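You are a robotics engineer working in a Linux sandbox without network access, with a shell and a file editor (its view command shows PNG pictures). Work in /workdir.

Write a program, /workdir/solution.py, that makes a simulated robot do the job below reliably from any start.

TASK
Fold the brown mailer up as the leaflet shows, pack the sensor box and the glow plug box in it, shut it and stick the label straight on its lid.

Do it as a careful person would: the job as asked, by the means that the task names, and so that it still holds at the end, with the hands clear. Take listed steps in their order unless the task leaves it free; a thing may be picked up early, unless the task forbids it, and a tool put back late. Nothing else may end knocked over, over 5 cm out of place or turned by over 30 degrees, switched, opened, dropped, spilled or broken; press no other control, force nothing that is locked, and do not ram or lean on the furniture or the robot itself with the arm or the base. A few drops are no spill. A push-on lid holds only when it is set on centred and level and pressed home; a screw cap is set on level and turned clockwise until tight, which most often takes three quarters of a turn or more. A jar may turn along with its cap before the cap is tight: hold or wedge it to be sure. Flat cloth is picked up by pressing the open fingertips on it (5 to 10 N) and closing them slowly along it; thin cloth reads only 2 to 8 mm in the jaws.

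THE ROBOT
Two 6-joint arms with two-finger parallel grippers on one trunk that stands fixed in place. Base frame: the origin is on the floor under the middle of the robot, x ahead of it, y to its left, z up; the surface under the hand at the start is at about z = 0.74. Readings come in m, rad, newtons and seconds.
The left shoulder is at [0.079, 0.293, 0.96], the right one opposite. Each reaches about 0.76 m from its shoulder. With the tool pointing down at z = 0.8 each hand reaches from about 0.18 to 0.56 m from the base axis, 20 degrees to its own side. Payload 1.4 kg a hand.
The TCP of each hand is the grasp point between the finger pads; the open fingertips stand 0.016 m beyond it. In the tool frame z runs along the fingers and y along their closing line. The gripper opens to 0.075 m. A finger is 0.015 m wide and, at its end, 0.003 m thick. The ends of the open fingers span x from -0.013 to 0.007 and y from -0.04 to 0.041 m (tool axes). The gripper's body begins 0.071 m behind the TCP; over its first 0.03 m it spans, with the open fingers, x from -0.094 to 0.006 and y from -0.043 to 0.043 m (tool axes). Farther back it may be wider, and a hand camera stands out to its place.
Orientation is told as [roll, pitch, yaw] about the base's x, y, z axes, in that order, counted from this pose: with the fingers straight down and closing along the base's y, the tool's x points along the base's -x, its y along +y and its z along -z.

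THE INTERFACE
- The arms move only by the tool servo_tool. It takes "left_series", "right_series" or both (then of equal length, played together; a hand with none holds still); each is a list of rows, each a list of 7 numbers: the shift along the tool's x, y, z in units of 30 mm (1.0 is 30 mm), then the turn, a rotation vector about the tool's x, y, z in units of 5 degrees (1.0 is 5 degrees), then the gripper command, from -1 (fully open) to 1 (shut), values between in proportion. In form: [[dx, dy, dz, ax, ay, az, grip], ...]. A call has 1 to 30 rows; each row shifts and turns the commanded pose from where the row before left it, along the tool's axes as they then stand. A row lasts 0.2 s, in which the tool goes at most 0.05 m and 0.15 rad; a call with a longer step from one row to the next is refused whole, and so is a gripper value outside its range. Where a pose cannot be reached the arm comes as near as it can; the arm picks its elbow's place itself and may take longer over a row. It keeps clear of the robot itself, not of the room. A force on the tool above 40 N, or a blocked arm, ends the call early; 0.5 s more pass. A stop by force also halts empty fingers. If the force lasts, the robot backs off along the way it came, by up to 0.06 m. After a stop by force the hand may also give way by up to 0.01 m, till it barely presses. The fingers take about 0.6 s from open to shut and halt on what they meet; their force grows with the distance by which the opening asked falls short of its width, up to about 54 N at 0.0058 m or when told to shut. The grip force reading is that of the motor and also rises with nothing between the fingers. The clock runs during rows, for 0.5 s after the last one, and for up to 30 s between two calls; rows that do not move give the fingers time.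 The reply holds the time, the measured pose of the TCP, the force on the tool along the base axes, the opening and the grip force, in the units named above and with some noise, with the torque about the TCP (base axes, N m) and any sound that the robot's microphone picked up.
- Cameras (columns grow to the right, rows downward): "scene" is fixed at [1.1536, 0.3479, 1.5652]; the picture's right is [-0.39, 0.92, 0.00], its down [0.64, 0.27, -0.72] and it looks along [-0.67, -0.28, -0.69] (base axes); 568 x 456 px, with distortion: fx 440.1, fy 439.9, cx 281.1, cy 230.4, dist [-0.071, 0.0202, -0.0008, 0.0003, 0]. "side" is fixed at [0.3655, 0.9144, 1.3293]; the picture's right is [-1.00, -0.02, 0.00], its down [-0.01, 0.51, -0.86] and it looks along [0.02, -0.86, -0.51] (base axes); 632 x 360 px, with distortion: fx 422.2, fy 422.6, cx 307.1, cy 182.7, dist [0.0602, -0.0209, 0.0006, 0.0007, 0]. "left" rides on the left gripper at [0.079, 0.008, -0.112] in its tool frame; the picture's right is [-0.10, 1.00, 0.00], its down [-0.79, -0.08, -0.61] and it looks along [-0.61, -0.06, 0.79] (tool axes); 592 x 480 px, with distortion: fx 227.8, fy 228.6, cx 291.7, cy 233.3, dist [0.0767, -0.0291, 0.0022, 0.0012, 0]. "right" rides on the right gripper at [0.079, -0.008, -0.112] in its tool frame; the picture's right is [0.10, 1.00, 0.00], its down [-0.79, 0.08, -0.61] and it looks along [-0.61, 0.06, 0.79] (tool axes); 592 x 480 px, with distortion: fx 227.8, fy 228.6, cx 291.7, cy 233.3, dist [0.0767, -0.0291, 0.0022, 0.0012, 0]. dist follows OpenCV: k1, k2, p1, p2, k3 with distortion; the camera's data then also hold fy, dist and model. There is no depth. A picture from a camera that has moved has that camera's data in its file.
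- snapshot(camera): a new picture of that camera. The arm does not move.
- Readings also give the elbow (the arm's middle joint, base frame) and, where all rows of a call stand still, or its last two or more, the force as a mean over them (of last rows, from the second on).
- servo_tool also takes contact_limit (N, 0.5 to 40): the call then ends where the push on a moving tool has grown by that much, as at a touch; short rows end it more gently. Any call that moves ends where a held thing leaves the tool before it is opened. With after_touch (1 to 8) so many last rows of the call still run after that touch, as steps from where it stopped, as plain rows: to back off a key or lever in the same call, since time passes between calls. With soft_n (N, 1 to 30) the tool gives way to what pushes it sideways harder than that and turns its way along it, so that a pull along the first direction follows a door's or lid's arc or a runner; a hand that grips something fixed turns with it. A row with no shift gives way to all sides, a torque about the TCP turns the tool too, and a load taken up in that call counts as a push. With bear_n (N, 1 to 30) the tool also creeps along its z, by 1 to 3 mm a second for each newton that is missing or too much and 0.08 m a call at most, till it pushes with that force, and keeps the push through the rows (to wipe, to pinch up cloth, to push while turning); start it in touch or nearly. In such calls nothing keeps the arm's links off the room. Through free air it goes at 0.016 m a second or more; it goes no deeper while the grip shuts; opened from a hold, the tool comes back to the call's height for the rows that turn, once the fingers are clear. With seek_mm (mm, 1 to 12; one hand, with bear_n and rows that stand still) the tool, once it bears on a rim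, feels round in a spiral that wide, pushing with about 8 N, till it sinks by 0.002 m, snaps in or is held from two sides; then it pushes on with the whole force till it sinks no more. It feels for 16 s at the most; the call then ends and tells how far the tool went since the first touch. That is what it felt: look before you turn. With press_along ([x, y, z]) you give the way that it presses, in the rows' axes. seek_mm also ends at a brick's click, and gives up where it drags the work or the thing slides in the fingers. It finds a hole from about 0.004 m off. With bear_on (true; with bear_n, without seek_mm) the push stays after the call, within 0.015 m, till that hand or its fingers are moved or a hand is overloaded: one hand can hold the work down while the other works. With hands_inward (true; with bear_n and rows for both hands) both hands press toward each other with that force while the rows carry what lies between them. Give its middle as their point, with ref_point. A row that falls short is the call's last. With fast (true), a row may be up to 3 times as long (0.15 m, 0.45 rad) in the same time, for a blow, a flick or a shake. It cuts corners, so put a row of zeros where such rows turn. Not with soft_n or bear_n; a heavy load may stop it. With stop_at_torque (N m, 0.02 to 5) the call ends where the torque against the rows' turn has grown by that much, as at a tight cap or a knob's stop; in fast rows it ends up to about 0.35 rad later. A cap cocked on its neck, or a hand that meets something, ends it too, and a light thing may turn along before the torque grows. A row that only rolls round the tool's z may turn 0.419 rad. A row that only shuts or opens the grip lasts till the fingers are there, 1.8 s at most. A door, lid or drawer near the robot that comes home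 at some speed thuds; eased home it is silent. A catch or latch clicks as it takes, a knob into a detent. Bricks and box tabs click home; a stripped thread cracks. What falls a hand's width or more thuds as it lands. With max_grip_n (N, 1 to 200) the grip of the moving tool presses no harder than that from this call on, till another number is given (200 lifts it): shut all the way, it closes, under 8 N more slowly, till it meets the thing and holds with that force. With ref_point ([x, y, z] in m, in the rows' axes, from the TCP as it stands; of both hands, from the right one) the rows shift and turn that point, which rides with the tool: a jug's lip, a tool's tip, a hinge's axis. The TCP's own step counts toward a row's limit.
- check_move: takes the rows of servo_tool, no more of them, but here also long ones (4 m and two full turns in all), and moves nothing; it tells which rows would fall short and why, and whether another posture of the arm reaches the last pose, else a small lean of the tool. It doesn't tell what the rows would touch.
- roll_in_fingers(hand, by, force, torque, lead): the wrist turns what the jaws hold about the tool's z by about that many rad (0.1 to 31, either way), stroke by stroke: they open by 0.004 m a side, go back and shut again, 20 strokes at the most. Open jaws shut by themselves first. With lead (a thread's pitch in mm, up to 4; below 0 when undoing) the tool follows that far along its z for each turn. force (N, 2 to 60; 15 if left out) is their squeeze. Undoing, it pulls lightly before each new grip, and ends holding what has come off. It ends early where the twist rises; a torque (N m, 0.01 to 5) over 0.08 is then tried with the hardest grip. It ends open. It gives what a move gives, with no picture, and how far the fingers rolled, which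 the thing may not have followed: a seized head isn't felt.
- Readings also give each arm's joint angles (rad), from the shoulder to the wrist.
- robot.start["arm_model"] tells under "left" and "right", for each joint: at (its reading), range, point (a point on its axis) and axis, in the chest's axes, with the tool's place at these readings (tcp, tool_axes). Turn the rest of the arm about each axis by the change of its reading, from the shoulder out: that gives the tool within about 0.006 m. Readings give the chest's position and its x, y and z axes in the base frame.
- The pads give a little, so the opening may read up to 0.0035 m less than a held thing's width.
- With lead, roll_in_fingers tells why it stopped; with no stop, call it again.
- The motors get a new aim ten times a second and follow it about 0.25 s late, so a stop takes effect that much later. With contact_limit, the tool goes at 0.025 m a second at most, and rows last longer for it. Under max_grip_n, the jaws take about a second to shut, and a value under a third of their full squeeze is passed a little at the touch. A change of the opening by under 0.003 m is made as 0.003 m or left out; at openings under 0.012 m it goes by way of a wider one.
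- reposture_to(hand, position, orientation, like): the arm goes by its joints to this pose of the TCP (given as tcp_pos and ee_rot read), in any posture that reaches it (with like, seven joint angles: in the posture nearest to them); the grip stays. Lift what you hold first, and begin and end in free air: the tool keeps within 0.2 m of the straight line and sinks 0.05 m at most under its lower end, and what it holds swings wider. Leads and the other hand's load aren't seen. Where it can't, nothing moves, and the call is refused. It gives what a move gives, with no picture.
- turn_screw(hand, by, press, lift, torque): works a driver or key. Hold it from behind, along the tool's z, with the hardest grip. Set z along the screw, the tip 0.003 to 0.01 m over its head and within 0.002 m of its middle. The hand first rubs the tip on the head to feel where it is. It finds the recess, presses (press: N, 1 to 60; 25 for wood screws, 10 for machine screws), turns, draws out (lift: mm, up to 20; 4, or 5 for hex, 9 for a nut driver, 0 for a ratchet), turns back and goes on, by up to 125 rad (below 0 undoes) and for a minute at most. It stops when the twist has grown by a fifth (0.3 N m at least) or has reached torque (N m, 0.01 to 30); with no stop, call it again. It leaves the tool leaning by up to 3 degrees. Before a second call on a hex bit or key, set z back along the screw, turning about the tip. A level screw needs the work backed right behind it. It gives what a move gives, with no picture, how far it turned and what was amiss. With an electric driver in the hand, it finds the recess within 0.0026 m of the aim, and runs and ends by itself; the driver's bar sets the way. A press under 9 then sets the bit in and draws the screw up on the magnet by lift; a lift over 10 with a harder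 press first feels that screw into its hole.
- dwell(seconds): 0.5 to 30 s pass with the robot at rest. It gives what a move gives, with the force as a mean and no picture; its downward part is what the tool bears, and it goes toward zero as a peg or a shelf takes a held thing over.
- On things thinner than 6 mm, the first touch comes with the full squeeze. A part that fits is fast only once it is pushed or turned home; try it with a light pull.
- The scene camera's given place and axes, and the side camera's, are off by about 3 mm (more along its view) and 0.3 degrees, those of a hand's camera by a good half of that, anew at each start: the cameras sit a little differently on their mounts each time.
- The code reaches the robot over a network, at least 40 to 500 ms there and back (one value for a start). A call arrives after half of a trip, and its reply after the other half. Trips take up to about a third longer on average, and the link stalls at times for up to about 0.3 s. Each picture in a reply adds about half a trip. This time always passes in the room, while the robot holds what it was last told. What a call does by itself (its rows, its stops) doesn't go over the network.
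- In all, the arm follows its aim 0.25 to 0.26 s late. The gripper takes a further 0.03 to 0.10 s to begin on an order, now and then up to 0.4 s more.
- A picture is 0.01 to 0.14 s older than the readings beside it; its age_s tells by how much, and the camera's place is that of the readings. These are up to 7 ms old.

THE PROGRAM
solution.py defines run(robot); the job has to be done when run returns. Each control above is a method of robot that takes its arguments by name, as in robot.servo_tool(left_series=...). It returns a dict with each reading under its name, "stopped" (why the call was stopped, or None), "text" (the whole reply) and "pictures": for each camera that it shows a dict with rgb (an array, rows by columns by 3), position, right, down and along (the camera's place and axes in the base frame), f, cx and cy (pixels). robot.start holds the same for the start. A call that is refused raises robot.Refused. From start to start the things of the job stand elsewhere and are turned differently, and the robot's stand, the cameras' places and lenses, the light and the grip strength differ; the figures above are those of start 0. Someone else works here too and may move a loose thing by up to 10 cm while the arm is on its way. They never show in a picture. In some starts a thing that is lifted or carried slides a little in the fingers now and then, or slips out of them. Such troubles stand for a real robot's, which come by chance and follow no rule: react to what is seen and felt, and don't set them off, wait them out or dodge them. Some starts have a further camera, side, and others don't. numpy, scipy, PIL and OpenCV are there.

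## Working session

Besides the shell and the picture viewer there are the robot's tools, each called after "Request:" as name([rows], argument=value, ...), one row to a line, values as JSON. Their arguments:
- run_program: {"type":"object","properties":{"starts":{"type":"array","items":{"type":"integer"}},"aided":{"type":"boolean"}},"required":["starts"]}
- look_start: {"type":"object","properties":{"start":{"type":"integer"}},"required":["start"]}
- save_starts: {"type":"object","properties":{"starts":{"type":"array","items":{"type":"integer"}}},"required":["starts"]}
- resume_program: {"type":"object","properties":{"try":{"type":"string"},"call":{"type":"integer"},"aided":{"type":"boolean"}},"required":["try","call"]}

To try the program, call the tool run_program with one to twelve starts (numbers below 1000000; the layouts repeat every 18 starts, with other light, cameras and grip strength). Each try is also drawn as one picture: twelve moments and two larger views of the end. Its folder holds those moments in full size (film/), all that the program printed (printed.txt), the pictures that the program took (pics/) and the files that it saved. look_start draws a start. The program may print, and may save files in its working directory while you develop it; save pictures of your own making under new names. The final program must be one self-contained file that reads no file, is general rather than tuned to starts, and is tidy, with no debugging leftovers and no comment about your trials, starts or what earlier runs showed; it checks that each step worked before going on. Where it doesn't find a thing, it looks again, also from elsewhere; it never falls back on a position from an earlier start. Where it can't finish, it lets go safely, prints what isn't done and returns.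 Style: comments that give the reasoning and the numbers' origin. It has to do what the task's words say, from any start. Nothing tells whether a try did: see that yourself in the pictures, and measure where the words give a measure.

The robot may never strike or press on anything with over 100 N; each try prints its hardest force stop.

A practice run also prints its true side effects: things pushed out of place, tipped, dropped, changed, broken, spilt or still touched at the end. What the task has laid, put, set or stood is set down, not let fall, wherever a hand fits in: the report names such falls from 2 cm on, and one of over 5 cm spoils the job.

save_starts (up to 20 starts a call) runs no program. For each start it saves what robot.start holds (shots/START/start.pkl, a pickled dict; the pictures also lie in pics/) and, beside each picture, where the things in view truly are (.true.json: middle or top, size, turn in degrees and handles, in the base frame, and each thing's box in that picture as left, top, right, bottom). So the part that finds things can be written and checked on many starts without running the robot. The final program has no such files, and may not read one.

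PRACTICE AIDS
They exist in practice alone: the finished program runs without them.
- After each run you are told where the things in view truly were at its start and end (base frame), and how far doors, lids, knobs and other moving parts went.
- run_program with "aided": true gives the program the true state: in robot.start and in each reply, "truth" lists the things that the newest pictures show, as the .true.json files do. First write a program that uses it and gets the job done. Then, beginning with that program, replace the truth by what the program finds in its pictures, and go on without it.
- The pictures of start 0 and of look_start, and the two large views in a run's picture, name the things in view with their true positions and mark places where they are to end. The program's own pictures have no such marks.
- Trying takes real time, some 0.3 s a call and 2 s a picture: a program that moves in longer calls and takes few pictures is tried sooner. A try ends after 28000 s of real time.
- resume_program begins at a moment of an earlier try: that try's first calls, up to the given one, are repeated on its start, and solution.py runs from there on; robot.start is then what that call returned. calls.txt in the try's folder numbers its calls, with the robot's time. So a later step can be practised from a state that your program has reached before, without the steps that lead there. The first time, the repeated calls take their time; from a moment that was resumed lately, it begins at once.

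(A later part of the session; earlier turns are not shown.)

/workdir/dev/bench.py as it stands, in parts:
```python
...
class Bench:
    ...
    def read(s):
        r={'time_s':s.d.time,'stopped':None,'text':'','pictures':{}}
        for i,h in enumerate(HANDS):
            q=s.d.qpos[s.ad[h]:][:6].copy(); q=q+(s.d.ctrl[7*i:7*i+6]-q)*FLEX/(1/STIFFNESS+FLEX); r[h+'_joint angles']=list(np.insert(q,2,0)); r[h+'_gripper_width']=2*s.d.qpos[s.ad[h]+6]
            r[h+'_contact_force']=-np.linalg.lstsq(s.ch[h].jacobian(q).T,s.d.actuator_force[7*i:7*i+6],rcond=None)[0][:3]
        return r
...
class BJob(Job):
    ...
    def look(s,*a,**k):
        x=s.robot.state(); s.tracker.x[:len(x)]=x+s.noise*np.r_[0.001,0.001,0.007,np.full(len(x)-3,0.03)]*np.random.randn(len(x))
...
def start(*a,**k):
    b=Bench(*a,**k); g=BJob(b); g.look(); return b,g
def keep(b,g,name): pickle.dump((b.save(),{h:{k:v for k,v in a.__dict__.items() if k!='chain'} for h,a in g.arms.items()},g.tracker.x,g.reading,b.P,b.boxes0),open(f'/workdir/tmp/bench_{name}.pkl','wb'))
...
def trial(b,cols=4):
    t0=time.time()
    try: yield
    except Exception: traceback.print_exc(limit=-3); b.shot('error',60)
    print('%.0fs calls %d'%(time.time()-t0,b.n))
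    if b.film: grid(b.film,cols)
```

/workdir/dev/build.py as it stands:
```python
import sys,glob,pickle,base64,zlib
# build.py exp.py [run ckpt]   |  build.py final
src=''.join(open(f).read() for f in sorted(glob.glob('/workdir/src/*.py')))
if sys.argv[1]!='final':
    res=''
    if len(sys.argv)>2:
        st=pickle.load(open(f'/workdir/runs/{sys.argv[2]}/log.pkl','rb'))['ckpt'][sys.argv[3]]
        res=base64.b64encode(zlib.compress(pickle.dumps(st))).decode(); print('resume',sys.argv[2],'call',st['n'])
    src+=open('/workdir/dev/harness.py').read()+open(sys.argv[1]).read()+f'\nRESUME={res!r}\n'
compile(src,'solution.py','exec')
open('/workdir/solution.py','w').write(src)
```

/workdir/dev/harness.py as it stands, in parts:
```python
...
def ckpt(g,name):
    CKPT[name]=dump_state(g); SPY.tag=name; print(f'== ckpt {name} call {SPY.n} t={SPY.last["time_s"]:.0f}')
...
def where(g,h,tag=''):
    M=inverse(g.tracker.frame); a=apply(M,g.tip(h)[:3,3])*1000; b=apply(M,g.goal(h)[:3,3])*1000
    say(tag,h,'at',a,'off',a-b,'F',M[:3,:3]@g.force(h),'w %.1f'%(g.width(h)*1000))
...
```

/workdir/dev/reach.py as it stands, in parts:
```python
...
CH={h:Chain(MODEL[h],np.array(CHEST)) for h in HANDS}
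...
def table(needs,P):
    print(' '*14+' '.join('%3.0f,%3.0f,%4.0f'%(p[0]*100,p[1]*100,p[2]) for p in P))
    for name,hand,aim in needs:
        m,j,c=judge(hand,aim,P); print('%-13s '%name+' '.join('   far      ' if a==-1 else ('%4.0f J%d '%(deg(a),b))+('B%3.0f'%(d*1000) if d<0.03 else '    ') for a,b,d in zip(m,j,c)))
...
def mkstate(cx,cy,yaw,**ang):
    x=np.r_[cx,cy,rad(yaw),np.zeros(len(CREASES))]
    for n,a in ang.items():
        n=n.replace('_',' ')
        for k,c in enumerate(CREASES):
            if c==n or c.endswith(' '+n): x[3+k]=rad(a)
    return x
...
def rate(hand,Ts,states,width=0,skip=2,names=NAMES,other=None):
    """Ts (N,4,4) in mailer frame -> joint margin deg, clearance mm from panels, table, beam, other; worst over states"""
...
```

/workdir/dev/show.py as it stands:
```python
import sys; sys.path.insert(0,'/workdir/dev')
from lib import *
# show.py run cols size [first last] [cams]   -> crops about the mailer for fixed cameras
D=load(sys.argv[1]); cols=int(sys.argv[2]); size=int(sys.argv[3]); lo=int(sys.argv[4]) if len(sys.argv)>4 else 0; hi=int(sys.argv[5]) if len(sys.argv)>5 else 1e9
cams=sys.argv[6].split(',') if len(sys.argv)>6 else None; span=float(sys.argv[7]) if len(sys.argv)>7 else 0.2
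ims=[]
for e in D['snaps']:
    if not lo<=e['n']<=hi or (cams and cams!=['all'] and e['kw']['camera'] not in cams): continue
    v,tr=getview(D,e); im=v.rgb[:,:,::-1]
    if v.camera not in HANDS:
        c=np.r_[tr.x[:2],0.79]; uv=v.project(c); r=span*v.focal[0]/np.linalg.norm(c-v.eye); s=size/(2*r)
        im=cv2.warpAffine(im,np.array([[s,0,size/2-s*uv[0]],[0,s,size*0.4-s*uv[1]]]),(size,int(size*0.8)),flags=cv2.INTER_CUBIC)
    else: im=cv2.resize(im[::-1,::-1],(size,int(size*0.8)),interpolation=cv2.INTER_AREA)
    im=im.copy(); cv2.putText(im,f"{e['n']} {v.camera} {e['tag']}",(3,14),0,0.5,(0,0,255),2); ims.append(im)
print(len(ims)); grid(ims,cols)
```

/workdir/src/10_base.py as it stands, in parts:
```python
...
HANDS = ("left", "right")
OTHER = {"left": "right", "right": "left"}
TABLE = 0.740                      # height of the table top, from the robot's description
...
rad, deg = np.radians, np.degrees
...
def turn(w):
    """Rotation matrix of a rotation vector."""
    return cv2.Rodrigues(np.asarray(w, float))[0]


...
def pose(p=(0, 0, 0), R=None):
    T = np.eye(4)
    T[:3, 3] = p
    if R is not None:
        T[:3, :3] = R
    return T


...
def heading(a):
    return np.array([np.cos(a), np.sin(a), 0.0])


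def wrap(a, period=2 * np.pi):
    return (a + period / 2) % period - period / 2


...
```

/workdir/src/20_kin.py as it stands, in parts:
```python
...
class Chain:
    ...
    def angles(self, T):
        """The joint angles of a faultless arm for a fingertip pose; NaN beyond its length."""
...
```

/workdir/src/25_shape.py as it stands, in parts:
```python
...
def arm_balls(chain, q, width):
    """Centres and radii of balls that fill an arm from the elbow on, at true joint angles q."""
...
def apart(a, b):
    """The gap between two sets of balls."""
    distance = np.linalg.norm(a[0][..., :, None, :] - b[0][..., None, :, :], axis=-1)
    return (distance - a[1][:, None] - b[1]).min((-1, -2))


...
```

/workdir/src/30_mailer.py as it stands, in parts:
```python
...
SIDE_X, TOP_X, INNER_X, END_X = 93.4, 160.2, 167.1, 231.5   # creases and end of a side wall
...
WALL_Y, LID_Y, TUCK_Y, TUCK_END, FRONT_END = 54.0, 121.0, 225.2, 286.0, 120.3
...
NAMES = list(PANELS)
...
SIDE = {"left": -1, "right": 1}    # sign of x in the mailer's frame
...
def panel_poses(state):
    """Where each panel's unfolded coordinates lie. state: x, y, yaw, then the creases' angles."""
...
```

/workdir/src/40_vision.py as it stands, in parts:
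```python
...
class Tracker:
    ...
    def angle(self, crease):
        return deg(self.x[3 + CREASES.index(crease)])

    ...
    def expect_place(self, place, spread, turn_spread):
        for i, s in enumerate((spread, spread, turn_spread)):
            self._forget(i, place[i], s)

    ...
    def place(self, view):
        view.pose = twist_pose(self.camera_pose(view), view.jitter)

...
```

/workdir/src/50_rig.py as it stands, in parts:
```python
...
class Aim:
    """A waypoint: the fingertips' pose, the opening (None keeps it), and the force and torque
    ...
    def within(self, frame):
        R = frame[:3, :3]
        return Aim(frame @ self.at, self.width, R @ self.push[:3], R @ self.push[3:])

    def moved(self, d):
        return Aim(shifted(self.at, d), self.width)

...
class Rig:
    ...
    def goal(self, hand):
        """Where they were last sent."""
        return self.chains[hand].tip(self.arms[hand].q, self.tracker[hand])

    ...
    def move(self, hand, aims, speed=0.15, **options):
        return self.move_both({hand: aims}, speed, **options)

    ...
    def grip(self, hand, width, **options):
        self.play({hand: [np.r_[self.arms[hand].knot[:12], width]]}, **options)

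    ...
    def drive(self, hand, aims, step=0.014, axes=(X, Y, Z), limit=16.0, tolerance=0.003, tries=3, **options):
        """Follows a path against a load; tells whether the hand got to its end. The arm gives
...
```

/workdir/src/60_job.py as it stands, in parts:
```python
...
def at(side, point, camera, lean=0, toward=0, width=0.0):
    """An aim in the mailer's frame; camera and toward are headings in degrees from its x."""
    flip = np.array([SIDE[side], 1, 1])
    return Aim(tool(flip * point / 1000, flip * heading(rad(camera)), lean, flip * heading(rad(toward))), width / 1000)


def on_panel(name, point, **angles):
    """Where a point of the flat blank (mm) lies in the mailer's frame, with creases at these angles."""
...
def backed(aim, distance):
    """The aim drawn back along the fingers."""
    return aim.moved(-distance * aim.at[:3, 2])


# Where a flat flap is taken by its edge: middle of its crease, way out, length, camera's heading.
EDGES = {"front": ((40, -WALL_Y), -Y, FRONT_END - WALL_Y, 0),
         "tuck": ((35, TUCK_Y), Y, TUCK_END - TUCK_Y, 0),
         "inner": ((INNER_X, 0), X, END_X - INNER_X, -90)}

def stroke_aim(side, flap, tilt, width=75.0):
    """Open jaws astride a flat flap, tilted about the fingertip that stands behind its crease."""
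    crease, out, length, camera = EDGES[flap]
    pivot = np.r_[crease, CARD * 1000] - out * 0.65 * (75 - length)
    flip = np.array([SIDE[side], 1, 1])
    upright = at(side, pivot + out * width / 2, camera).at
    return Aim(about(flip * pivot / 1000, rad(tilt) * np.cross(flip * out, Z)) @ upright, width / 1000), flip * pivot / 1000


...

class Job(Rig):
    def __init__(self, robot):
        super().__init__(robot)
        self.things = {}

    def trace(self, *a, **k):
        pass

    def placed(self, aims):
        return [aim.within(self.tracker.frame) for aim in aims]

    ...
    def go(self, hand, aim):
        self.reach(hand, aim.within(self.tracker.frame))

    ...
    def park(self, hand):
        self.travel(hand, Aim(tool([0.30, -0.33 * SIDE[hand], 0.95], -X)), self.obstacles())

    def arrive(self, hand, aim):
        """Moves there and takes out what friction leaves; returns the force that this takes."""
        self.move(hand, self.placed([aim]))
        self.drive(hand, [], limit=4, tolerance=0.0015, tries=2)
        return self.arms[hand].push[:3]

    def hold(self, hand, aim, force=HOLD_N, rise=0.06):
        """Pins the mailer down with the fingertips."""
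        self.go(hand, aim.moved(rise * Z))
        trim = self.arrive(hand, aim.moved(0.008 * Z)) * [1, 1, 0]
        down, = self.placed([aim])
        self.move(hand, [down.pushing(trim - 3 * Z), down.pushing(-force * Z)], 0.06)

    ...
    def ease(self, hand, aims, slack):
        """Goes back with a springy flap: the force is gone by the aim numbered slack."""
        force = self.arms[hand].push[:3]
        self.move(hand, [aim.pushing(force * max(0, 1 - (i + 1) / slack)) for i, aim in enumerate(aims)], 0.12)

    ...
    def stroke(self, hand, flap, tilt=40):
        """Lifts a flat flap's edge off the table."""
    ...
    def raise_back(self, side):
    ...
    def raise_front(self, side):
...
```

```bash
cd /workdir && python3 dev/show.py 024_start1 3 520 170 210 scene,side 0.26; ls runs/024_start1 | head; cat tmp/lay.py
```

```text
9
calls.txt
film
film.png
log.pkl
pics
printed.txt
solution.py
import sys; sys.path.insert(0,'/workdir/dev')
from lib import *
ims=[]
for s in range(18):
    st=pickle.load(open(f'shots/{s}/start.pkl','rb')); v=View('scene',st['pictures']['scene'],None); c=0.004
    xs=np.arange(0.9,0.05,-c); ys=np.arange(0.65,-0.65,-c); P=np.stack([*np.meshgrid(xs,ys,indexing='ij'),np.full((len(xs),len(ys)),TABLE)],-1); uv=v.project(P).astype('f4')
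    im=cv2.remap(v.rgb[:,:,::-1],uv[...,0],uv[...,1],cv2.INTER_LINEAR)
    px=lambda p:(int((0.65-p[1])/c),int((0.9-p[0])/c))
    for x in (0.2,0.4,0.6):
        for y in (-0.4,-0.2,0,0.2,0.4): cv2.circle(im,px((x,y)),1,(0,0,255),-1)
    T={t['name']:t for f in glob.glob(f'shots/{s}/pics/*.true.json') for t in json.load(open(f))['things']}
    l=T['label']; a=rad(l['yaw']); F=pose(l['centre'],turn(Z*a)); cv2.polylines(im,[np.array([px(p) for p in apply(F,mm(-28,-40,0)*np.array([[1,1,1],[-1,1,1],[-1,-1,1],[1,-1,1]]))])],True,(255,0,0))
    cv2.putText(im,str(s),(3,14),0,0.5,(0,0,255),2); ims.append(im)
grid(ims,4)
```

View /workdir/tmp/a.png

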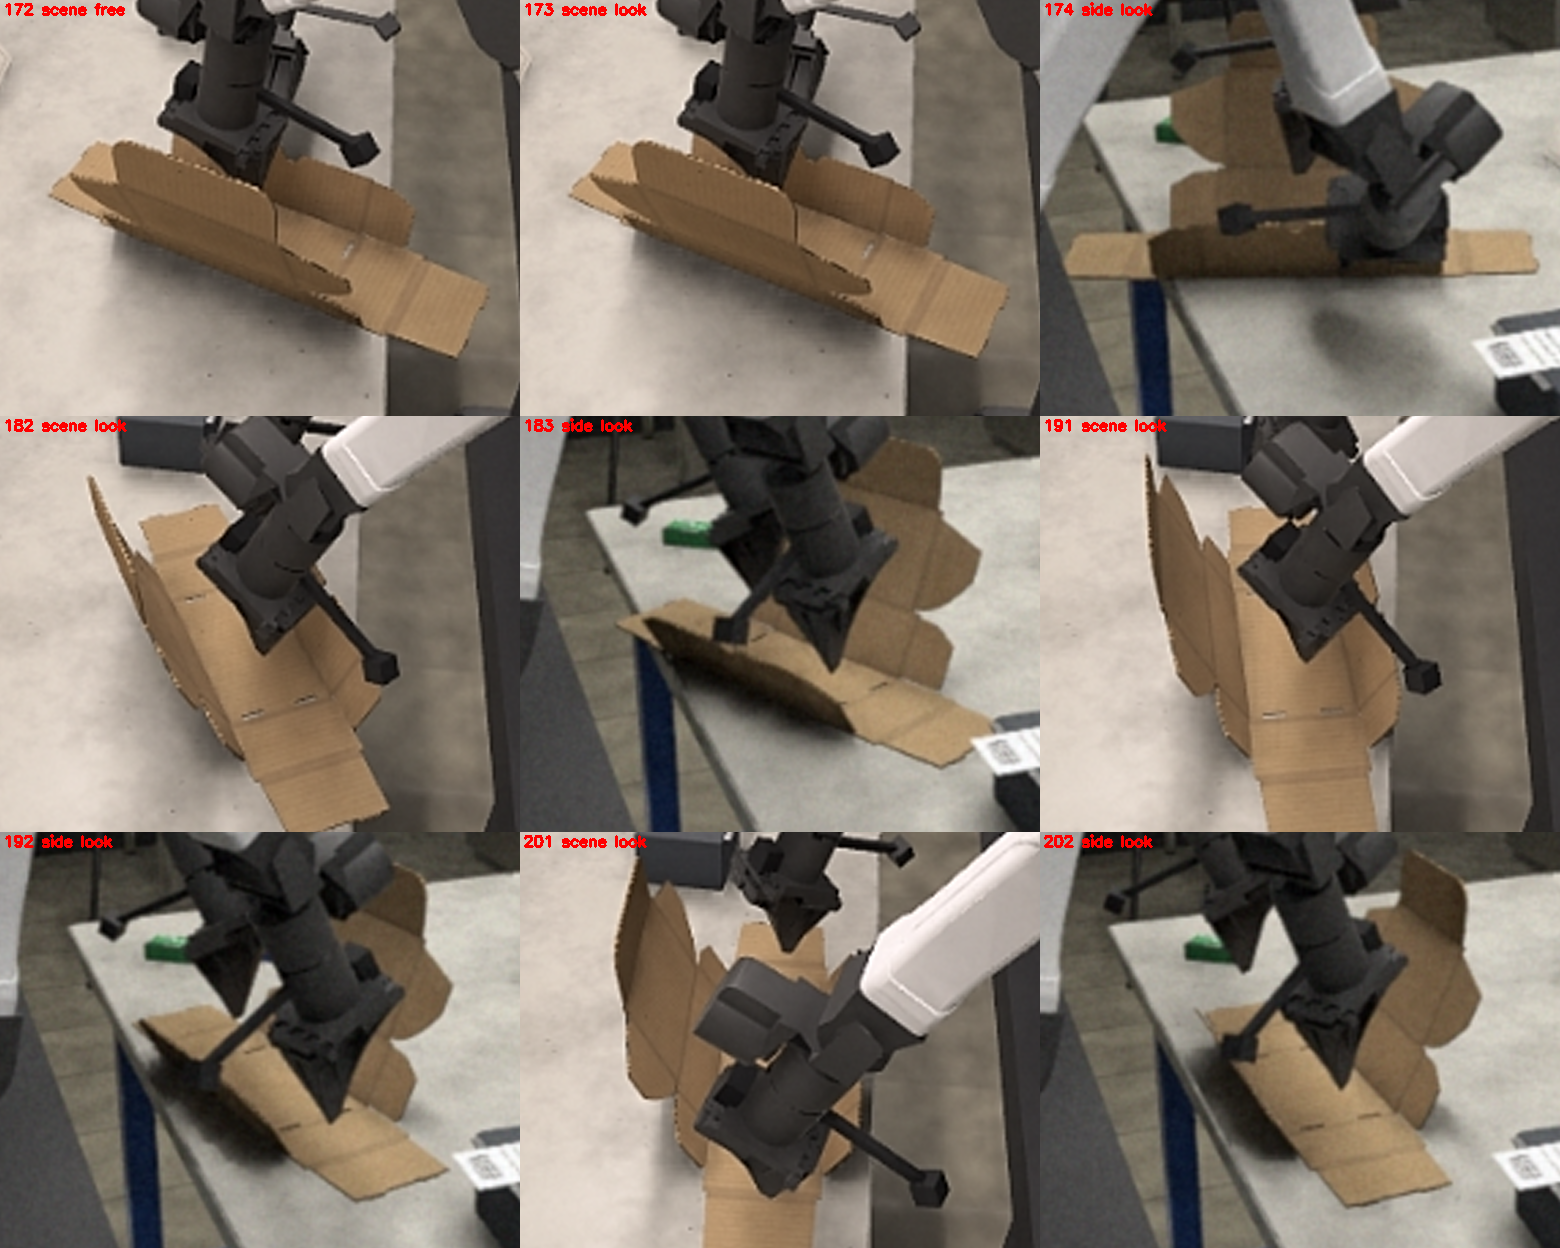

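```bash
cd /workdir && python3 - <<'E'
s=open('src/60_job.py').read()
s=s.replace('''class Job(Rig):
''','''def ear_aim(side, wall, angle, lean, off=4):
    way = {"front": [(-90, 50, 0)] * 4, "back": [(-90, 56, 15), (-105, 50, 0), (-130, 50, -15), (-135, 56, -30)]}[wall]
    point = on_panel(f"right {wall} ear", (128, 88 if wall == "back" else -88, -off), ear=angle, **{wall: lean})
    return at(side, point, *(np.interp(angle, [0, 45, 90, 140], column) for column in np.transpose(way)))


def roll_aim(side, x, z, lean, width, back=20, y=-10):
    """Jaws across a side wall, with the inner fingertip at x, z."""
    aim = at(side, (x, y, z), -90, np.hypot(lean, back), deg(np.arctan2(-back, lean)), width)
    across = aim.at[:3, 1]
    return aim.moved(across * np.sign(across[0]) * SIDE[side] * width / 2000)


class Job(Rig):
''')
s+='''
    def carry(self, place, hand="left"):
        """Takes the mailer by its front wall and sets it down at x, y, yaw."""
        wall = self.tracker.angle("front")
        grasp = at(hand, on_panel("front", (45, -FRONT_END + 20, 1.4), front=wall), 0, 90 - wall, -90, 30)
        self.park(OTHER[hand])
        self.go(hand, backed(grasp, 0.05))
        self.arrive(hand, backed(grasp, 0.025))
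        self.arrive(hand, grasp)
        self.grip(hand, 0)
        self.trace("gripped", 60)
        grasp = Aim(grasp.at)
        state = self.tracker["mailer"][:3].copy()
        change = np.r_[place[:2] - state[:2], wrap(place[2] - state[2])]
        frames = [pose([*p[:2], TABLE], turn(Z * p[2])) for p in state + np.linspace(0, 1, 7)[:, None] * change]
        self.move(hand, [grasp.moved(0.012 * Z).within(frame) for frame in frames], 0.06)
        self.trace("carried", 60)
        self.tracker.expect_place(place, 0.004, rad(2))
        self.arrive(hand, grasp)
        self.grip(hand, 0.03)
        self.move(hand, self.placed([backed(grasp, 0.05)]))

    def hold_floor(self, side):
        self.hold(OTHER[side], at(side, *self.HOLDER), rise=0.08)

    HOLDER = ((-25, -5, 2.8), -110, 30, 215)

    def fold_ear(self, side, wall):
        lean = self.tracker.angle(wall)
        first = ear_aim(side, wall, 0, lean, 12)
        self.go(side, backed(first, 0.05))
        self.arrive(side, first)
        self.trace("at ear", 100)
        for part in ((0, 25, 50), (75, 100), (120, 140)):
            self.drive(side, self.placed([ear_aim(side, wall, a, lean + 8 * np.cos(rad(a)) * (a > 0)) for a in part]),
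                       limit=8, tries=2 * (part[-1] == 140))
            self.trace("ear", 100)
        out = [ear_aim(side, wall, a, lean) for a in (115, 90, 65)]
        self.ease(side, self.placed(out + [backed(out[-1], 0.04)]), 3)
        self.trace("free", 100)

    def roll_wall(self, side):
        first = roll_aim(side, 245, 5, 50, 0, 10)
        self.go(side, first.moved(0.04 * Z))
        self.arrive(side, first)
        for part in ([(210, 5, 50, 0, 10), (182, 22, 50, 0, 10)], [(160, 55, 48, 0, 10), (130, 85, 45, 10, 10)], [(100, 95, 45, 50, 10), (75, 98, 45, 60, 12)],
                     [(52, 90, 40, 62, 14)], [(46, 70, 25, 58, 18)], [(52, 52, 12, 50, 22)], [(62, 38, 4, 38, 25)], [(80, 30, 0, 18, 25)]):
            self.drive(side, self.placed([roll_aim(side, *p) for p in part]), tries=0)
            self.trace("roll", 0)
        self.grip(side, 0)
        self.trace("pinch", 0)
        here = Aim(self.goal(side), 0.035)
        self.move(side, [here, backed(here, 0.06)])
        self.trace("free", 0)
'''
open('src/60_job.py','w').write(s)
E
cat > tmp/r2.py <<'E'
import sys; sys.path.insert(0,'/workdir/dev')
from reach import *
PL=((0.38,0.03,-90),(0.38,0.0,-90),(0.36,0.0,-90),(0.40,0,-90),(0.38,0.06,-90),(0.38,-0.03,-90))
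path=[(245,5,50,0,10),(182,22,50,0,10),(130,85,45,10,10),(75,98,45,60,12),(52,90,40,62,14),(46,70,25,58,18),(52,52,12,50,22),(62,38,4,38,25),(80,30,0,18,25)]
for side in HANDS:
    table([(f'{side[0]} stroke {a}',side,stroke_aim(side,'inner',a)[0]) for a in (0,40)]+[(f'{side[0]} roll {p[0]}',side,roll_aim(side,*p)) for p in path[:1]+path[3:4]+path[-1:]]+[(f'{side[0]} {w} {a}',side,ear_aim(side,w,a,76)) for w in('front','back') for a in (0,140)]+[('hold',OTHER[side],at(side,*Job.HOLDER))],PL)
S=[mkstate(*PL[1],front=f,back=f,tuck=18,ear=80,left_outer=90,left_top=90,left_inner=90,right_outer=o,right_top=t,right_inner=t) for f,o,t in ((75,100,20),(85,100,35),(75,95,50))]
work=[roll_aim('right',*p) for p in path[3:]]+[ear_aim('right',w,140,70) for w in('front','back')]
F=panel_poses(S[0])['floor']; WB=[arm_balls(CH['right'],CH['right'].angles(F@a.at),a.width) for a in work]
G=[((x,y,2.8),c,l,t) for x in (-45,-30,-15) for y in (-15,0,15) for l in range(10,50,6) for t in range(150,271,15) for c in range(-195,-59,15)]
Ts=np.array([at('right',*g).at for g in G]); R=rate('left',Ts,S,skip=3,names=NAMES[1:]); ok=np.where((R[:,0]>12)&(R[:,1]>3))[0]
B=arm_balls(CH['left'],CH['left'].angles(F@Ts[ok]),0); R[:,4]=-99; R[ok,4]=np.min([apart(B,w) for w in WB],0)*1000
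sc=(R/np.array([20,10,5,25,30])).min(1)
for i in np.argsort(-sc)[:10]: print('%.2f'%sc[i],G[i],R[i].round())
for a in work[:6]: print(rate('right',a.at[None],[mkstate(*PL[1],front=80,back=80,tuck=18)],a.width,names=['front','back','lid','right wing']).round())
E
python3 tmp/r2.py
```

```text
               38,  3, -90  38,  0, -90  36,  0, -90  40,  0, -90  38,  6, -90  38, -3, -90
l stroke 0      54 J4        53 J4        55 J4        50 J4        54 J4        51 J4     
l stroke 40     24 J4        18 J4        21 J4        15 J4        29 J4        12 J4     
l roll 245      38 J5        37 J5        37 J5        37 J5        39 J5        37 J5     
l roll 75       46 J5        48 J3        42 J3        48 J5        44 J5        48 J3     
l roll 80       49 J3        54 J3        50 J3        58 J3        45 J3        59 J3     
l front 0       38 J5        38 J5        38 J5 B 25   38 J5        38 J5        39 J5     
l front 140     39 J5        41 J5        41 J5        40 J5        38 J5        42 J5     
l back 0        17 J4        23 J4        29 J4        16 J4        11 J4        29 J4     
l back 140      39 J3        39 J3        35 J3        44 J6        39 J3        39 J6     
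hold            61 J3        56 J3        51 J3        61 J3        67 J3        52 J3     
               38,  3, -90  38,  0, -90  36,  0, -90  40,  0, -90  38,  6, -90  38, -3, -90
r stroke 0      51 J4        53 J4        55 J4        50 J4        50 J4        54 J4     
r stroke 40     12 J4        18 J4        21 J4        15 J4         5 J4        24 J4     
r roll 245      37 J5        37 J5        37 J5        37 J5        37 J5        38 J5     
r roll 75       48 J3        48 J3        42 J3        48 J5        50 J3        46 J5     
r roll 80       60 J3        54 J3        50 J3        58 J3        66 J3        49 J3     
r front 0       39 J5        38 J5        38 J5 B 25   38 J5        41 J5        38 J5     
r front 140     42 J5        41 J5        41 J5        40 J5        44 J5        39 J5     
r back 0        29 J4        23 J4        29 J4        16 J4        32 J5        17 J4     
r back 140      39 J6        39 J3        35 J3        44 J6        35 J6        39 J3     
hold            52 J3        56 J3        51 J3        61 J3        48 J3        61 J3     
-3.30 ((-30, 15, 2.8), -75, 40, 240) [ 43. -17.  27.  67. -99.]
-3.30 ((-30, 15, 2.8), -75, 40, 255) [ 46. -12.  29.  63. -99.]
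-3.30 ((-30, 15, 2.8), -90, 40, 255) [ 48.  -6.  31.  62. -99.]
-3.30 ((-30, 15, 2.8), -105, 40, 255) [ 50.  -5.  31.  66. -99.]
-3.30 ((-30, 15, 2.8), -120, 40, 255) [ 51.  -7.  31.  74. -99.]
-3.30 ((-30, 15, 2.8), -135, 40, 255) [ 52. -14.  29.  85. -99.]
-3.30 ((-30, 15, 2.8), -150, 40, 255) [ 53. -17.  27.  99. -99.]
-3.30 ((-30, 15, 2.8), -165, 40, 255) [ 52. -17.  25.  97. -99.]
-3.30 ((-30, 15, 2.8), -180, 40, 255) [ 51. -15.  21.  87. -99.]
-3.30 ((-30, 15, 2.8), -195, 40, 255) [ 50. -17.  18.  76. -99.]
[[ 48.   5.  67.  87. 999.]]
[[ 47.   2.  63.  83. 999.]]
[[ 49.  11.  63.  73. 999.]]
[[ 52.  19.  60.  61. 999.]]
[[ 53.  25.  54.  53. 999.]]
[[ 54.  21.  48.  53. 999.]]
```

```bash
cd /workdir && cat > tmp/r2.py <<'E'
import sys; sys.path.insert(0,'/workdir/dev')
from reach import *
PL=(0.38,0.0,-90)
path=[(75,98,45,60,12),(52,90,40,62,14),(46,70,25,58,18),(52,52,12,50,22),(62,38,4,38,25),(80,30,0,18,25)]
S=[mkstate(*PL,front=f,back=f,tuck=18,ear=80,left_outer=90,left_top=90,left_inner=90,right_outer=o,right_top=t,right_inner=t) for f,o,t in ((75,98,20),(82,98,35),(75,95,50))]
work=[roll_aim('right',*p) for p in path]+[ear_aim('right',w,140,70) for w in('front','back')]
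F=panel_poses(S[0])['floor']; WB=[arm_balls(CH['right'],CH['right'].angles(F@a.at),a.width) for a in work]
G=[((x,y,2.8),c,l,t) for x in (-55,-40,-25,-10) for y in (-15,0,15,30) for l in range(6,50,6) for t in range(150,286,15) for c in range(-210,-59,15)]
Ts=np.array([at('right',*g).at for g in G]); ok=rate('left',Ts,S[:1],skip=3,names=['front','back','lid','left top']); k=np.where((ok[:,0]>12)&(ok[:,1]>0))[0]; Ts=Ts[k]; G=[G[i] for i in k]
cols=[rate('left',Ts,S,skip=3,names=n)[:,1] for n in (['front'],['back','lid','left wing'],['left top','left inner'],['right inner'])]
B=arm_balls(CH['left'],CH['left'].angles(F@Ts),0); cols.append(np.min([apart(B,w) for w in WB],0)*1000)
R=np.array(cols).T; sc=((R+5)/np.array([10,10,8,15,30])).min(1)
for i in np.argsort(-sc)[:14]: print('%.2f'%sc[i],G[i],R[i].round())
E
python3 tmp/r2.py
```

```text
0.91 ((-10, 0, 2.8), -180, 42, 180) [13.  6.  5. 13. 22.]
0.80 ((-10, 15, 2.8), -180, 42, 195) [14. 14.  5.  8. 19.]
0.77 ((-25, -15, 2.8), -90, 18, 240) [13.  4.  2.  6. 19.]
0.73 ((-10, -15, 2.8), -105, 30, 225) [ 3. 13.  1.  7. 23.]
0.71 ((-25, 0, 2.8), -180, 30, 180) [15. 10.  6.  6. 17.]
0.64 ((-10, 0, 2.8), -90, 36, 240) [ 5. 14.  3.  5. 32.]
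0.63 ((-10, 15, 2.8), -105, 42, 240) [ 5. 11.  2.  4. 24.]
0.62 ((-40, -15, 2.8), -75, 18, 270) [ 4.  8.  2. 10. 13.]
0.62 ((-25, -15, 2.8), -180, 30, 180) [ 1. 23.  6.  6. 16.]
0.61 ((-25, 0, 2.8), -75, 24, 255) [ 9.  2.  3.  4. 18.]
0.60 ((-25, 15, 2.8), -90, 36, 255) [15.  8. -0.  8. 18.]
0.58 ((-10, -15, 2.8), -90, 24, 225) [10.  5.  5.  4. 29.]
0.58 ((-10, 0, 2.8), -195, 36, 180) [11. 17.  5.  4. 13.]
0.58 ((-10, 15, 2.8), -195, 36, 180) [25.  2.  5.  4. 15.]
```

```bash
cd /workdir && sed -i 's/HOLDER = ((-25, -5, 2.8), -110, 30, 215)/HOLDER = ((-10, 2, 2.8), 180, 40, 180)/; s/self.hold(OTHER\[side\], at(side, \*self.HOLDER), rise=0.08)/self.hold(OTHER[side], at(side, *self.HOLDER), rise=0.05)/' src/60_job.py && cat > tmp/b2.py <<'E'
import sys; sys.path.insert(0,'/workdir/dev')
from bench import *
b,g=start((0.415,0.06,-22),{'front':75,'back':75,'tuck':18})
with trial(b):
    g.carry(np.array([0.38,0.0,rad(-90)])); g.look(); g.trace('set',0); keep(b,g,'turned'); g.park('left'); b.film=[]
    for h in HANDS: g.stroke(h,'inner'); g.look(); g.park(h)
    b.film=[]; keep(b,g,'inner')
    g.hold_floor('right')
    for w in ('front','back'): g.fold_ear('right',w); g.look()
    keep(b,g,'ears')
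    g.roll_wall('right')
E
python3 tmp/b2.py
```

```text
gripped   t=12 (416,60,-22) up -0 tilt 0 front=75 back=74 tuck=18 | front/La:56 front/Lb:51 
carried   t=16 (376,-1,-90) up 6 tilt 6 front=70 back=74 tuck=18 | front/La:59 front/Lb:57 
set       t=21 (379,-0,-90) up -0 tilt 0 front=75 back=74 tuck=18 |  
down      t=31 (379,-0,-90) up -0 tilt 0 front=75 back=74 tuck=18 | table/La:16 L_outer/Lb:7 
gripped   t=32 (379,1,-90) up -0 tilt 0 front=75 back=74 tuck=18 | table/La:12 L_outer/Lb:10 L_top/Lb:9 L_inner/La:9 
stroked   t=36 (348,-30,-109) up -0 tilt 0 front=75 back=53 lid=23 tuck=18 LW=11 LI=4 | L4/L_wing:14 L_top/Lb:5 L_inner/Lb:12 | hits lefttip/left_wing:7 left4/left_wing:17
free      t=39 (355,-38,-103) up -0 tilt 0 front=75 back=74 lid=4 tuck=18 LI=4 |  | hits left4/left_wing:14
down      t=46 (355,-38,-103) up -0 tilt 0 front=75 back=74 lid=4 tuck=18 LI=4 | table/Rb:16 R_outer/Ra:8 
gripped   t=47 (355,-40,-103) up -0 tilt 0 front=75 back=74 lid=4 tuck=18 LI=4 | table/Rb:7 R_outer/Ra:7 R_top/Ra:8 R_inner/Rb:9 
stroked   t=50 (354,-20,-99) up -0 tilt 0 front=75 back=54 lid=7 tuck=18 LI=4 RBE=-8 RW=48 RI=38 | Rtip/R_wing:4 R_back_ear/Ra:1 R_inner/Ra:24 R_inner/Rb:17 | hits right4/right_wing:14 righttip/right_wing:5
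free      t=53 (423,-27,-115) up -0 tilt 0 front=75 back=75 lid=15 tuck=18 LI=4 RW=36 RI=13 |  | hits righttip/right_wing:3 right4/right_wing:1
5s calls 40Traceback (most recent call last):
  File "/workdir/src/50_rig.py", line 186, in move_both
    return self.play({hand: self.plan(hand, aims, speed) for hand, aims in ways.items()}, **options)
           ~~~~~~~~~^^^^^^^^^^^^^^^^^^^^^^^^^^^^^^^^^^^^^^^^^^^^^^^^^^^^^^^^^^^^^^^^^^^^^^^^^^^^^^^^
  File "/workdir/src/50_rig.py", line 165, in play
    self.check_room(paths)
    ~~~~~~~~~~~~~~~^^^^^^^
  File "/workdir/src/50_rig.py", line 156, in check_room
    raise Failed("the arm would touch the robot")
lib.Failed: the arm would touch the robot
```

View /workdir/tmp/a.png

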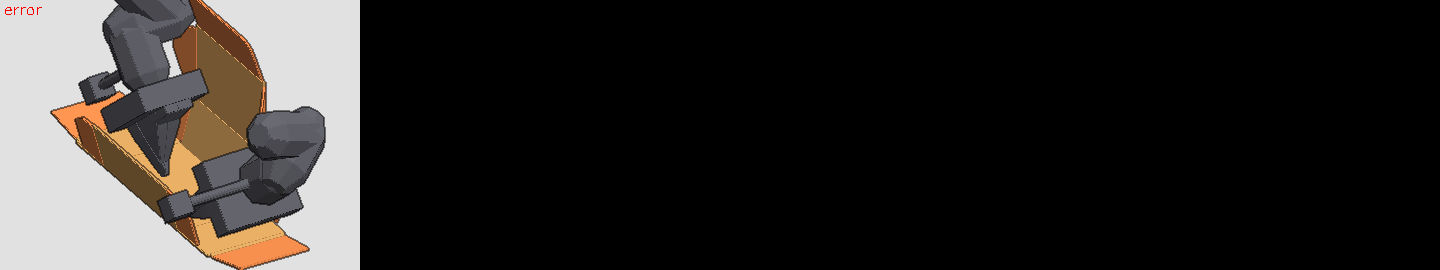

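```bash
cd /workdir && python3 - <<'E'
s=open('src/60_job.py').read()
s=s.replace('''length, camera's heading.
EDGES = {"front": ((40, -WALL_Y), -Y, FRONT_END - WALL_Y, 0),
         "tuck": ((35, TUCK_Y), Y, TUCK_END - TUCK_Y, 0),
         "inner": ((INNER_X, 0), X, END_X - INNER_X, -90)}''','''length, camera's heading, lean toward it.
EDGES = {"front": ((40, -WALL_Y), -Y, FRONT_END - WALL_Y, 0, 0),
         "tuck": ((35, TUCK_Y), Y, TUCK_END - TUCK_Y, 0, 0),
         "inner": ((INNER_X, 0), X, END_X - INNER_X, -90, 25)}''')
s=s.replace("crease, out, length, camera = EDGES[flap]","crease, out, length, camera, lean = EDGES[flap]").replace("upright = at(side, pivot + out * width / 2, camera).at","upright = at(side, pivot + out * width / 2 + 5 * np.sin(rad(lean)) * Z, camera, lean, camera).at")
open('src/60_job.py','w').write(s)
E
cat > tmp/r3.py <<'E'
import sys; sys.path.insert(0,'/workdir/dev')
from reach import *
for yaw,cy in ((-90,0),(-90,-0.04)):
  S=[mkstate(0.38,cy,yaw,front=f,back=f,tuck=18) for f in (72,80)]
  for y in (-20,0,15):
    for lean in (15,22,30,38):
        EDGES['inner']=((INNER_X,y),X,END_X-INNER_X,-90,lean)
        Ts=np.array([stroke_aim('right','inner',a,w)[0].at for a,w in ((0,75),(20,68),(40,68))])
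        f=rate('right',Ts,S,0.075,names=['front','right front ear']).min(0); b=rate('right',Ts,S,0.075,names=['back','right back ear','lid','right wing']).min(0)
        print(cy,y,lean,'margin %.0f front %.0f back %.0f beam %.0f'%(f[0],f[1],b[1],f[3]))
E
python3 tmp/r3.py
```

```text
0 -20 15 margin 39 front 8 back 12 beam 60
0 -20 22 margin 39 front -2 back 23 beam 47
0 -20 30 margin 30 front -13 back 37 beam 35
0 -20 38 margin 23 front -15 back 52 beam 26
0 0 15 margin 38 front 28 back -6 beam 80
0 0 22 margin 43 front 18 back 3 beam 67
0 0 30 margin 35 front 7 back 17 beam 55
0 0 38 margin 27 front -3 back 32 beam 46
0 15 15 margin 37 front 37 back -17 beam 95
0 15 22 margin 43 front 33 back -10 beam 82
0 15 30 margin 38 front 22 back 2 beam 70
0 15 38 margin 30 front 11 back 17 beam 61
-0.04 -20 15 margin 43 front 8 back 12 beam 60
-0.04 -20 22 margin 35 front -2 back 23 beam 47
-0.04 -20 30 margin 27 front -13 back 37 beam 35
-0.04 -20 38 margin 19 front -15 back 52 beam 26
-0.04 0 15 margin 46 front 28 back -6 beam 80
-0.04 0 22 margin 40 front 18 back 3 beam 67
-0.04 0 30 margin 32 front 7 back 17 beam 55
-0.04 0 38 margin 23 front -3 back 32 beam 46
-0.04 15 15 margin 46 front 37 back -17 beam 95
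-0.04 15 22 margin 43 front 33 back -10 beam 82
-0.04 15 30 margin 35 front 22 back 2 beam 70
-0.04 15 38 margin 27 front 11 back 17 beam 61
```

```bash
cd /workdir && sed -i 's/"inner": ((INNER_X, 0), X, END_X - INNER_X, -90, 25)/"inner": ((INNER_X, -3), X, END_X - INNER_X, -90, 26)/; s/5 \* np.sin(rad(lean)) \* Z/7 * np.sin(rad(lean)) * Z/' src/60_job.py && cat > tmp/b2.py <<'E'
import sys; sys.path.insert(0,'/workdir/dev')
from bench import *
b,g=start((0.38,0.0,-90),{'front':75,'back':75,'tuck':18})
with trial(b):
    for h in HANDS: g.stroke(h,'inner'); g.look(); g.park(h)
    b.film=[]; keep(b,g,'inner')
    g.hold_floor('right')
    for w in ('front','back'): g.fold_ear('right',w); g.look()
    keep(b,g,'ears')
    g.roll_wall('right')
E
python3 tmp/b2.py
```

```text
down      t=5 (380,-0,-90) up -0 tilt 0 front=75 back=74 tuck=18 | table/La:12 L_outer/Lb:6 L_top/Lb:7 
gripped   t=6 (380,2,-90) up -0 tilt 0 front=75 back=74 tuck=18 | table/La:8 L_top/Lb:18 L_inner/La:8 
stroked   t=10 (379,1,-90) up -0 tilt 0 front=75 back=74 tuck=18 LI=42 | L_top/Lb:2 L_inner/La:19 L_inner/Lb:16 
free      t=13 (380,-0,-90) up -0 tilt 0 front=75 back=74 tuck=18 LI=16 |  
down      t=20 (380,-0,-90) up -0 tilt 0 front=75 back=74 tuck=18 LI=16 | table/Rb:12 R_outer/Ra:6 R_top/Ra:7 
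gripped   t=21 (379,-2,-90) up -0 tilt 0 front=75 back=74 tuck=18 LI=16 | table/Rb:8 R_top/Ra:18 R_inner/Rb:8 
stroked   t=25 (379,-1,-90) up -0 tilt 0 front=75 back=74 tuck=18 LI=16 RI=42 | R_top/Ra:2 R_inner/Ra:15 R_inner/Rb:18 
free      t=28 (379,0,-90) up -0 tilt 0 front=75 back=74 tuck=18 LI=16 RI=16 |  
at ear    t=45 (379,0,-90) up -0 tilt 0 front=76 back=74 tuck=18 LI=16 RFE=4 RI=16 | floor/La:14 floor/Lb:14 R_front_ear/Ra:5 
ear       t=49 (380,0,-90) up -0 tilt 0 front=81 back=74 tuck=18 LI=16 RFE=42 RI=16 | floor/La:14 floor/Lb:14 R_front_ear/Ra:2 
ear       t=51 (380,0,-90) up -0 tilt 0 front=79 back=74 tuck=18 LI=16 RFE=89 RI=16 | floor/La:14 floor/Lb:14 R_front_ear/Rb:3 
ear       t=54 (380,0,-90) up -0 tilt 0 front=64 back=74 tuck=18 LI=16 RFE=134 RI=16 | floor/La:14 floor/Lb:14 R_front_ear/Ra:1 R_front_ear/Rb:3 
free      t=56 (380,0,-90) up -0 tilt 0 front=75 back=74 tuck=18 LI=16 RFE=76 RI=16 | floor/La:14 floor/Lb:14 
at ear    t=60 (380,0,-90) up -0 tilt 0 front=75 back=74 tuck=18 LI=16 RFE=76 RI=16 | floor/La:23 floor/Lb:12 
ear       t=64 (380,-0,-90) up -0 tilt 0 front=75 back=80 tuck=18 LI=16 RFE=76 RBE=50 RI=16 | floor/La:14 floor/Lb:14 R_back_ear/Rb:2 
ear       t=68 (380,0,-90) up -0 tilt 0 front=75 back=76 tuck=18 LI=16 RFE=76 RBE=98 RI=16 | floor/La:15 floor/Lb:15 R_back_ear/Rb:3 
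ear       t=72 (380,0,-90) up -0 tilt 0 front=75 back=69 tuck=18 LI=16 RFE=76 RBE=134 RI=16 | floor/La:15 floor/Lb:15 R_back_ear/Ra:0 R_back_ear/Rb:4 
free      t=74 (380,0,-90) up -0 tilt 0 front=75 back=74 tuck=18 LI=16 RFE=76 RBE=75 RI=16 | floor/La:14 floor/Lb:14 
roll      t=82 (380,0,-90) up -0 tilt 0 front=75 back=74 tuck=18 LI=16 RFE=76 RBE=75 RO=12 RT=10 RI=25 | floor/La:14 floor/Lb:14 R_inner/Ra:1 
roll      t=88 (380,0,-90) up -0 tilt 0 front=74 back=74 tuck=18 LI=16 RFE=78 RBE=77 RO=61 RT=10 RI=23 | floor/La:14 floor/Lb:14 R_inner/Ra:2 
roll      t=91 (380,0,-90) up -0 tilt 0 front=74 back=73 tuck=18 LI=16 RFE=87 RBE=86 RO=83 RT=23 RI=31 | floor/La:14 floor/Lb:14 R_inner/Ra:2 
roll      t=92 (380,0,-90) up -0 tilt 0 front=74 back=73 tuck=18 LI=16 RFE=88 RBE=88 RO=88 RT=35 RI=36 | floor/La:14 floor/Lb:14 R_inner/Ra:2 
roll      t=95 (380,0,-90) up -0 tilt 0 front=74 back=73 tuck=18 LI=16 RFE=88 RBE=88 RO=88 RT=52 RI=43 | floor/La:14 floor/Lb:14 R_outer/Rb:1 R_inner/Ra:3 
roll      t=97 (380,1,-90) up -0 tilt 0 front=74 back=74 tuck=18 LI=16 RFE=88 RBE=88 RO=87 RT=65 RI=54 | floor/La:14 floor/Lb:14 R_outer/Rb:2 R_inner/Ra:3 
roll      t=99 (380,1,-90) up -0 tilt 0 front=75 back=74 tuck=18 LI=16 RFE=88 RBE=88 RO=88 RT=64 RI=75 | floor/La:14 floor/Lb:14 R_outer/Rb:3 R_inner/Ra:4 
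roll      t=100 (380,1,-90) up -0 tilt 0 front=75 back=74 tuck=18 LI=16 RFE=89 RBE=89 RO=89 RT=58 RI=107 | floor/La:14 floor/Lb:14 R_outer/Rb:10 R_inner/Ra:8 
pinch     t=100 (380,1,-90) up -0 tilt 0 front=76 back=76 tuck=18 LI=16 RFE=90 RBE=90 RO=90 RT=51 RI=129 | floor/La:14 floor/Lb:14 R_outer/Rb:82 R_inner/Ra:77 
free      t=102 (380,1,-90) up -0 tilt 0 front=75 back=74 tuck=18 LI=16 RFE=76 RBE=75 RO=47 RT=31 RI=73 | floor/La:14 floor/Lb:14 
8s calls 81
```

View /workdir/tmp/a.png

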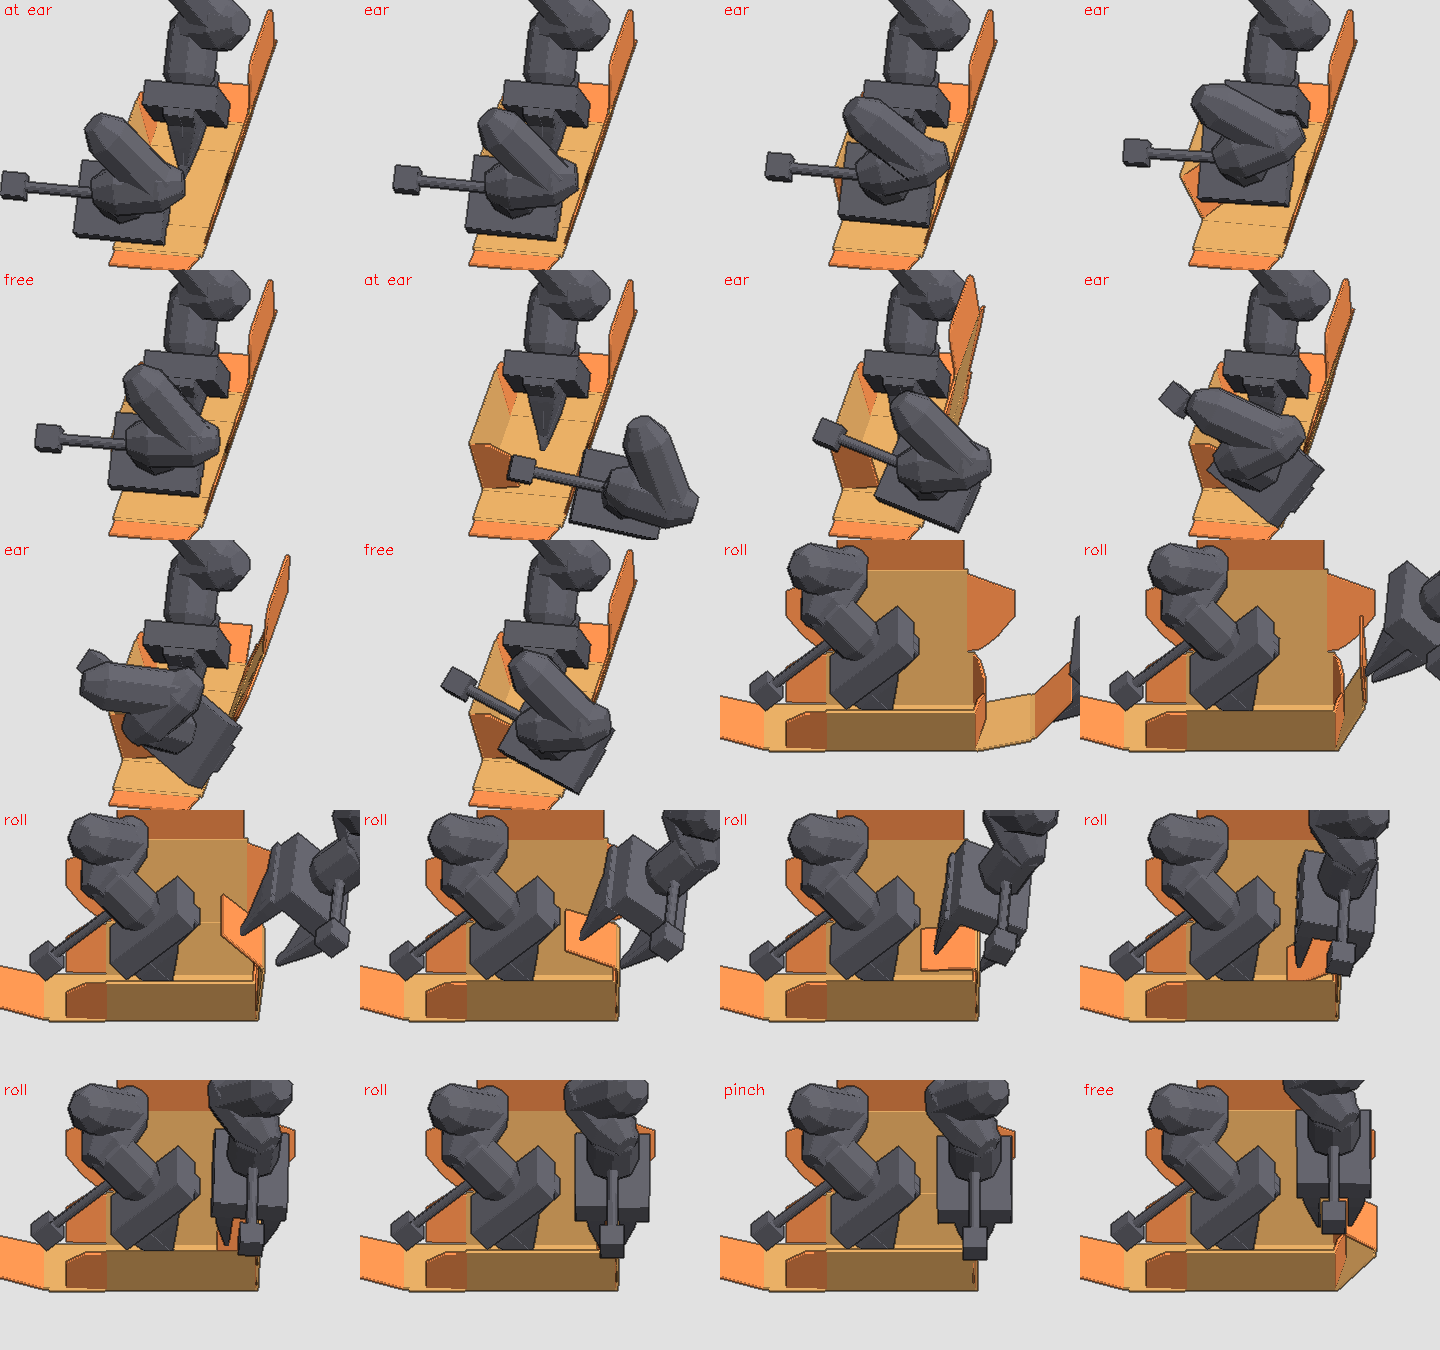

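```bash
cd /workdir && cat > dev/e7.py <<'E'
def experiment(g):
    g.film=('side',)
    g.raise_back('left'); g.look(); ckpt(g,'back'); g.raise_front('right'); g.look(); ckpt(g,'front')
    g.carry(np.array([0.38,0.0,rad(-90)])); g.look(); ckpt(g,'turned'); g.park('left')
    for h in HANDS: g.stroke(h,'inner'); g.look('scene',h); g.park(h)
    ckpt(g,'inner'); g.film=('scene',)
    g.hold_floor('right')
    for w in ('front','back'): g.fold_ear('right',w); g.look('scene','right')
    ckpt(g,'ears'); g.film=('scene','right')
    g.roll_wall('right'); ckpt(g,'rolled')
E
python3 dev/build.py dev/e7.py 024_start1 stroked
```

```text
resume 024_start1 call 79
```

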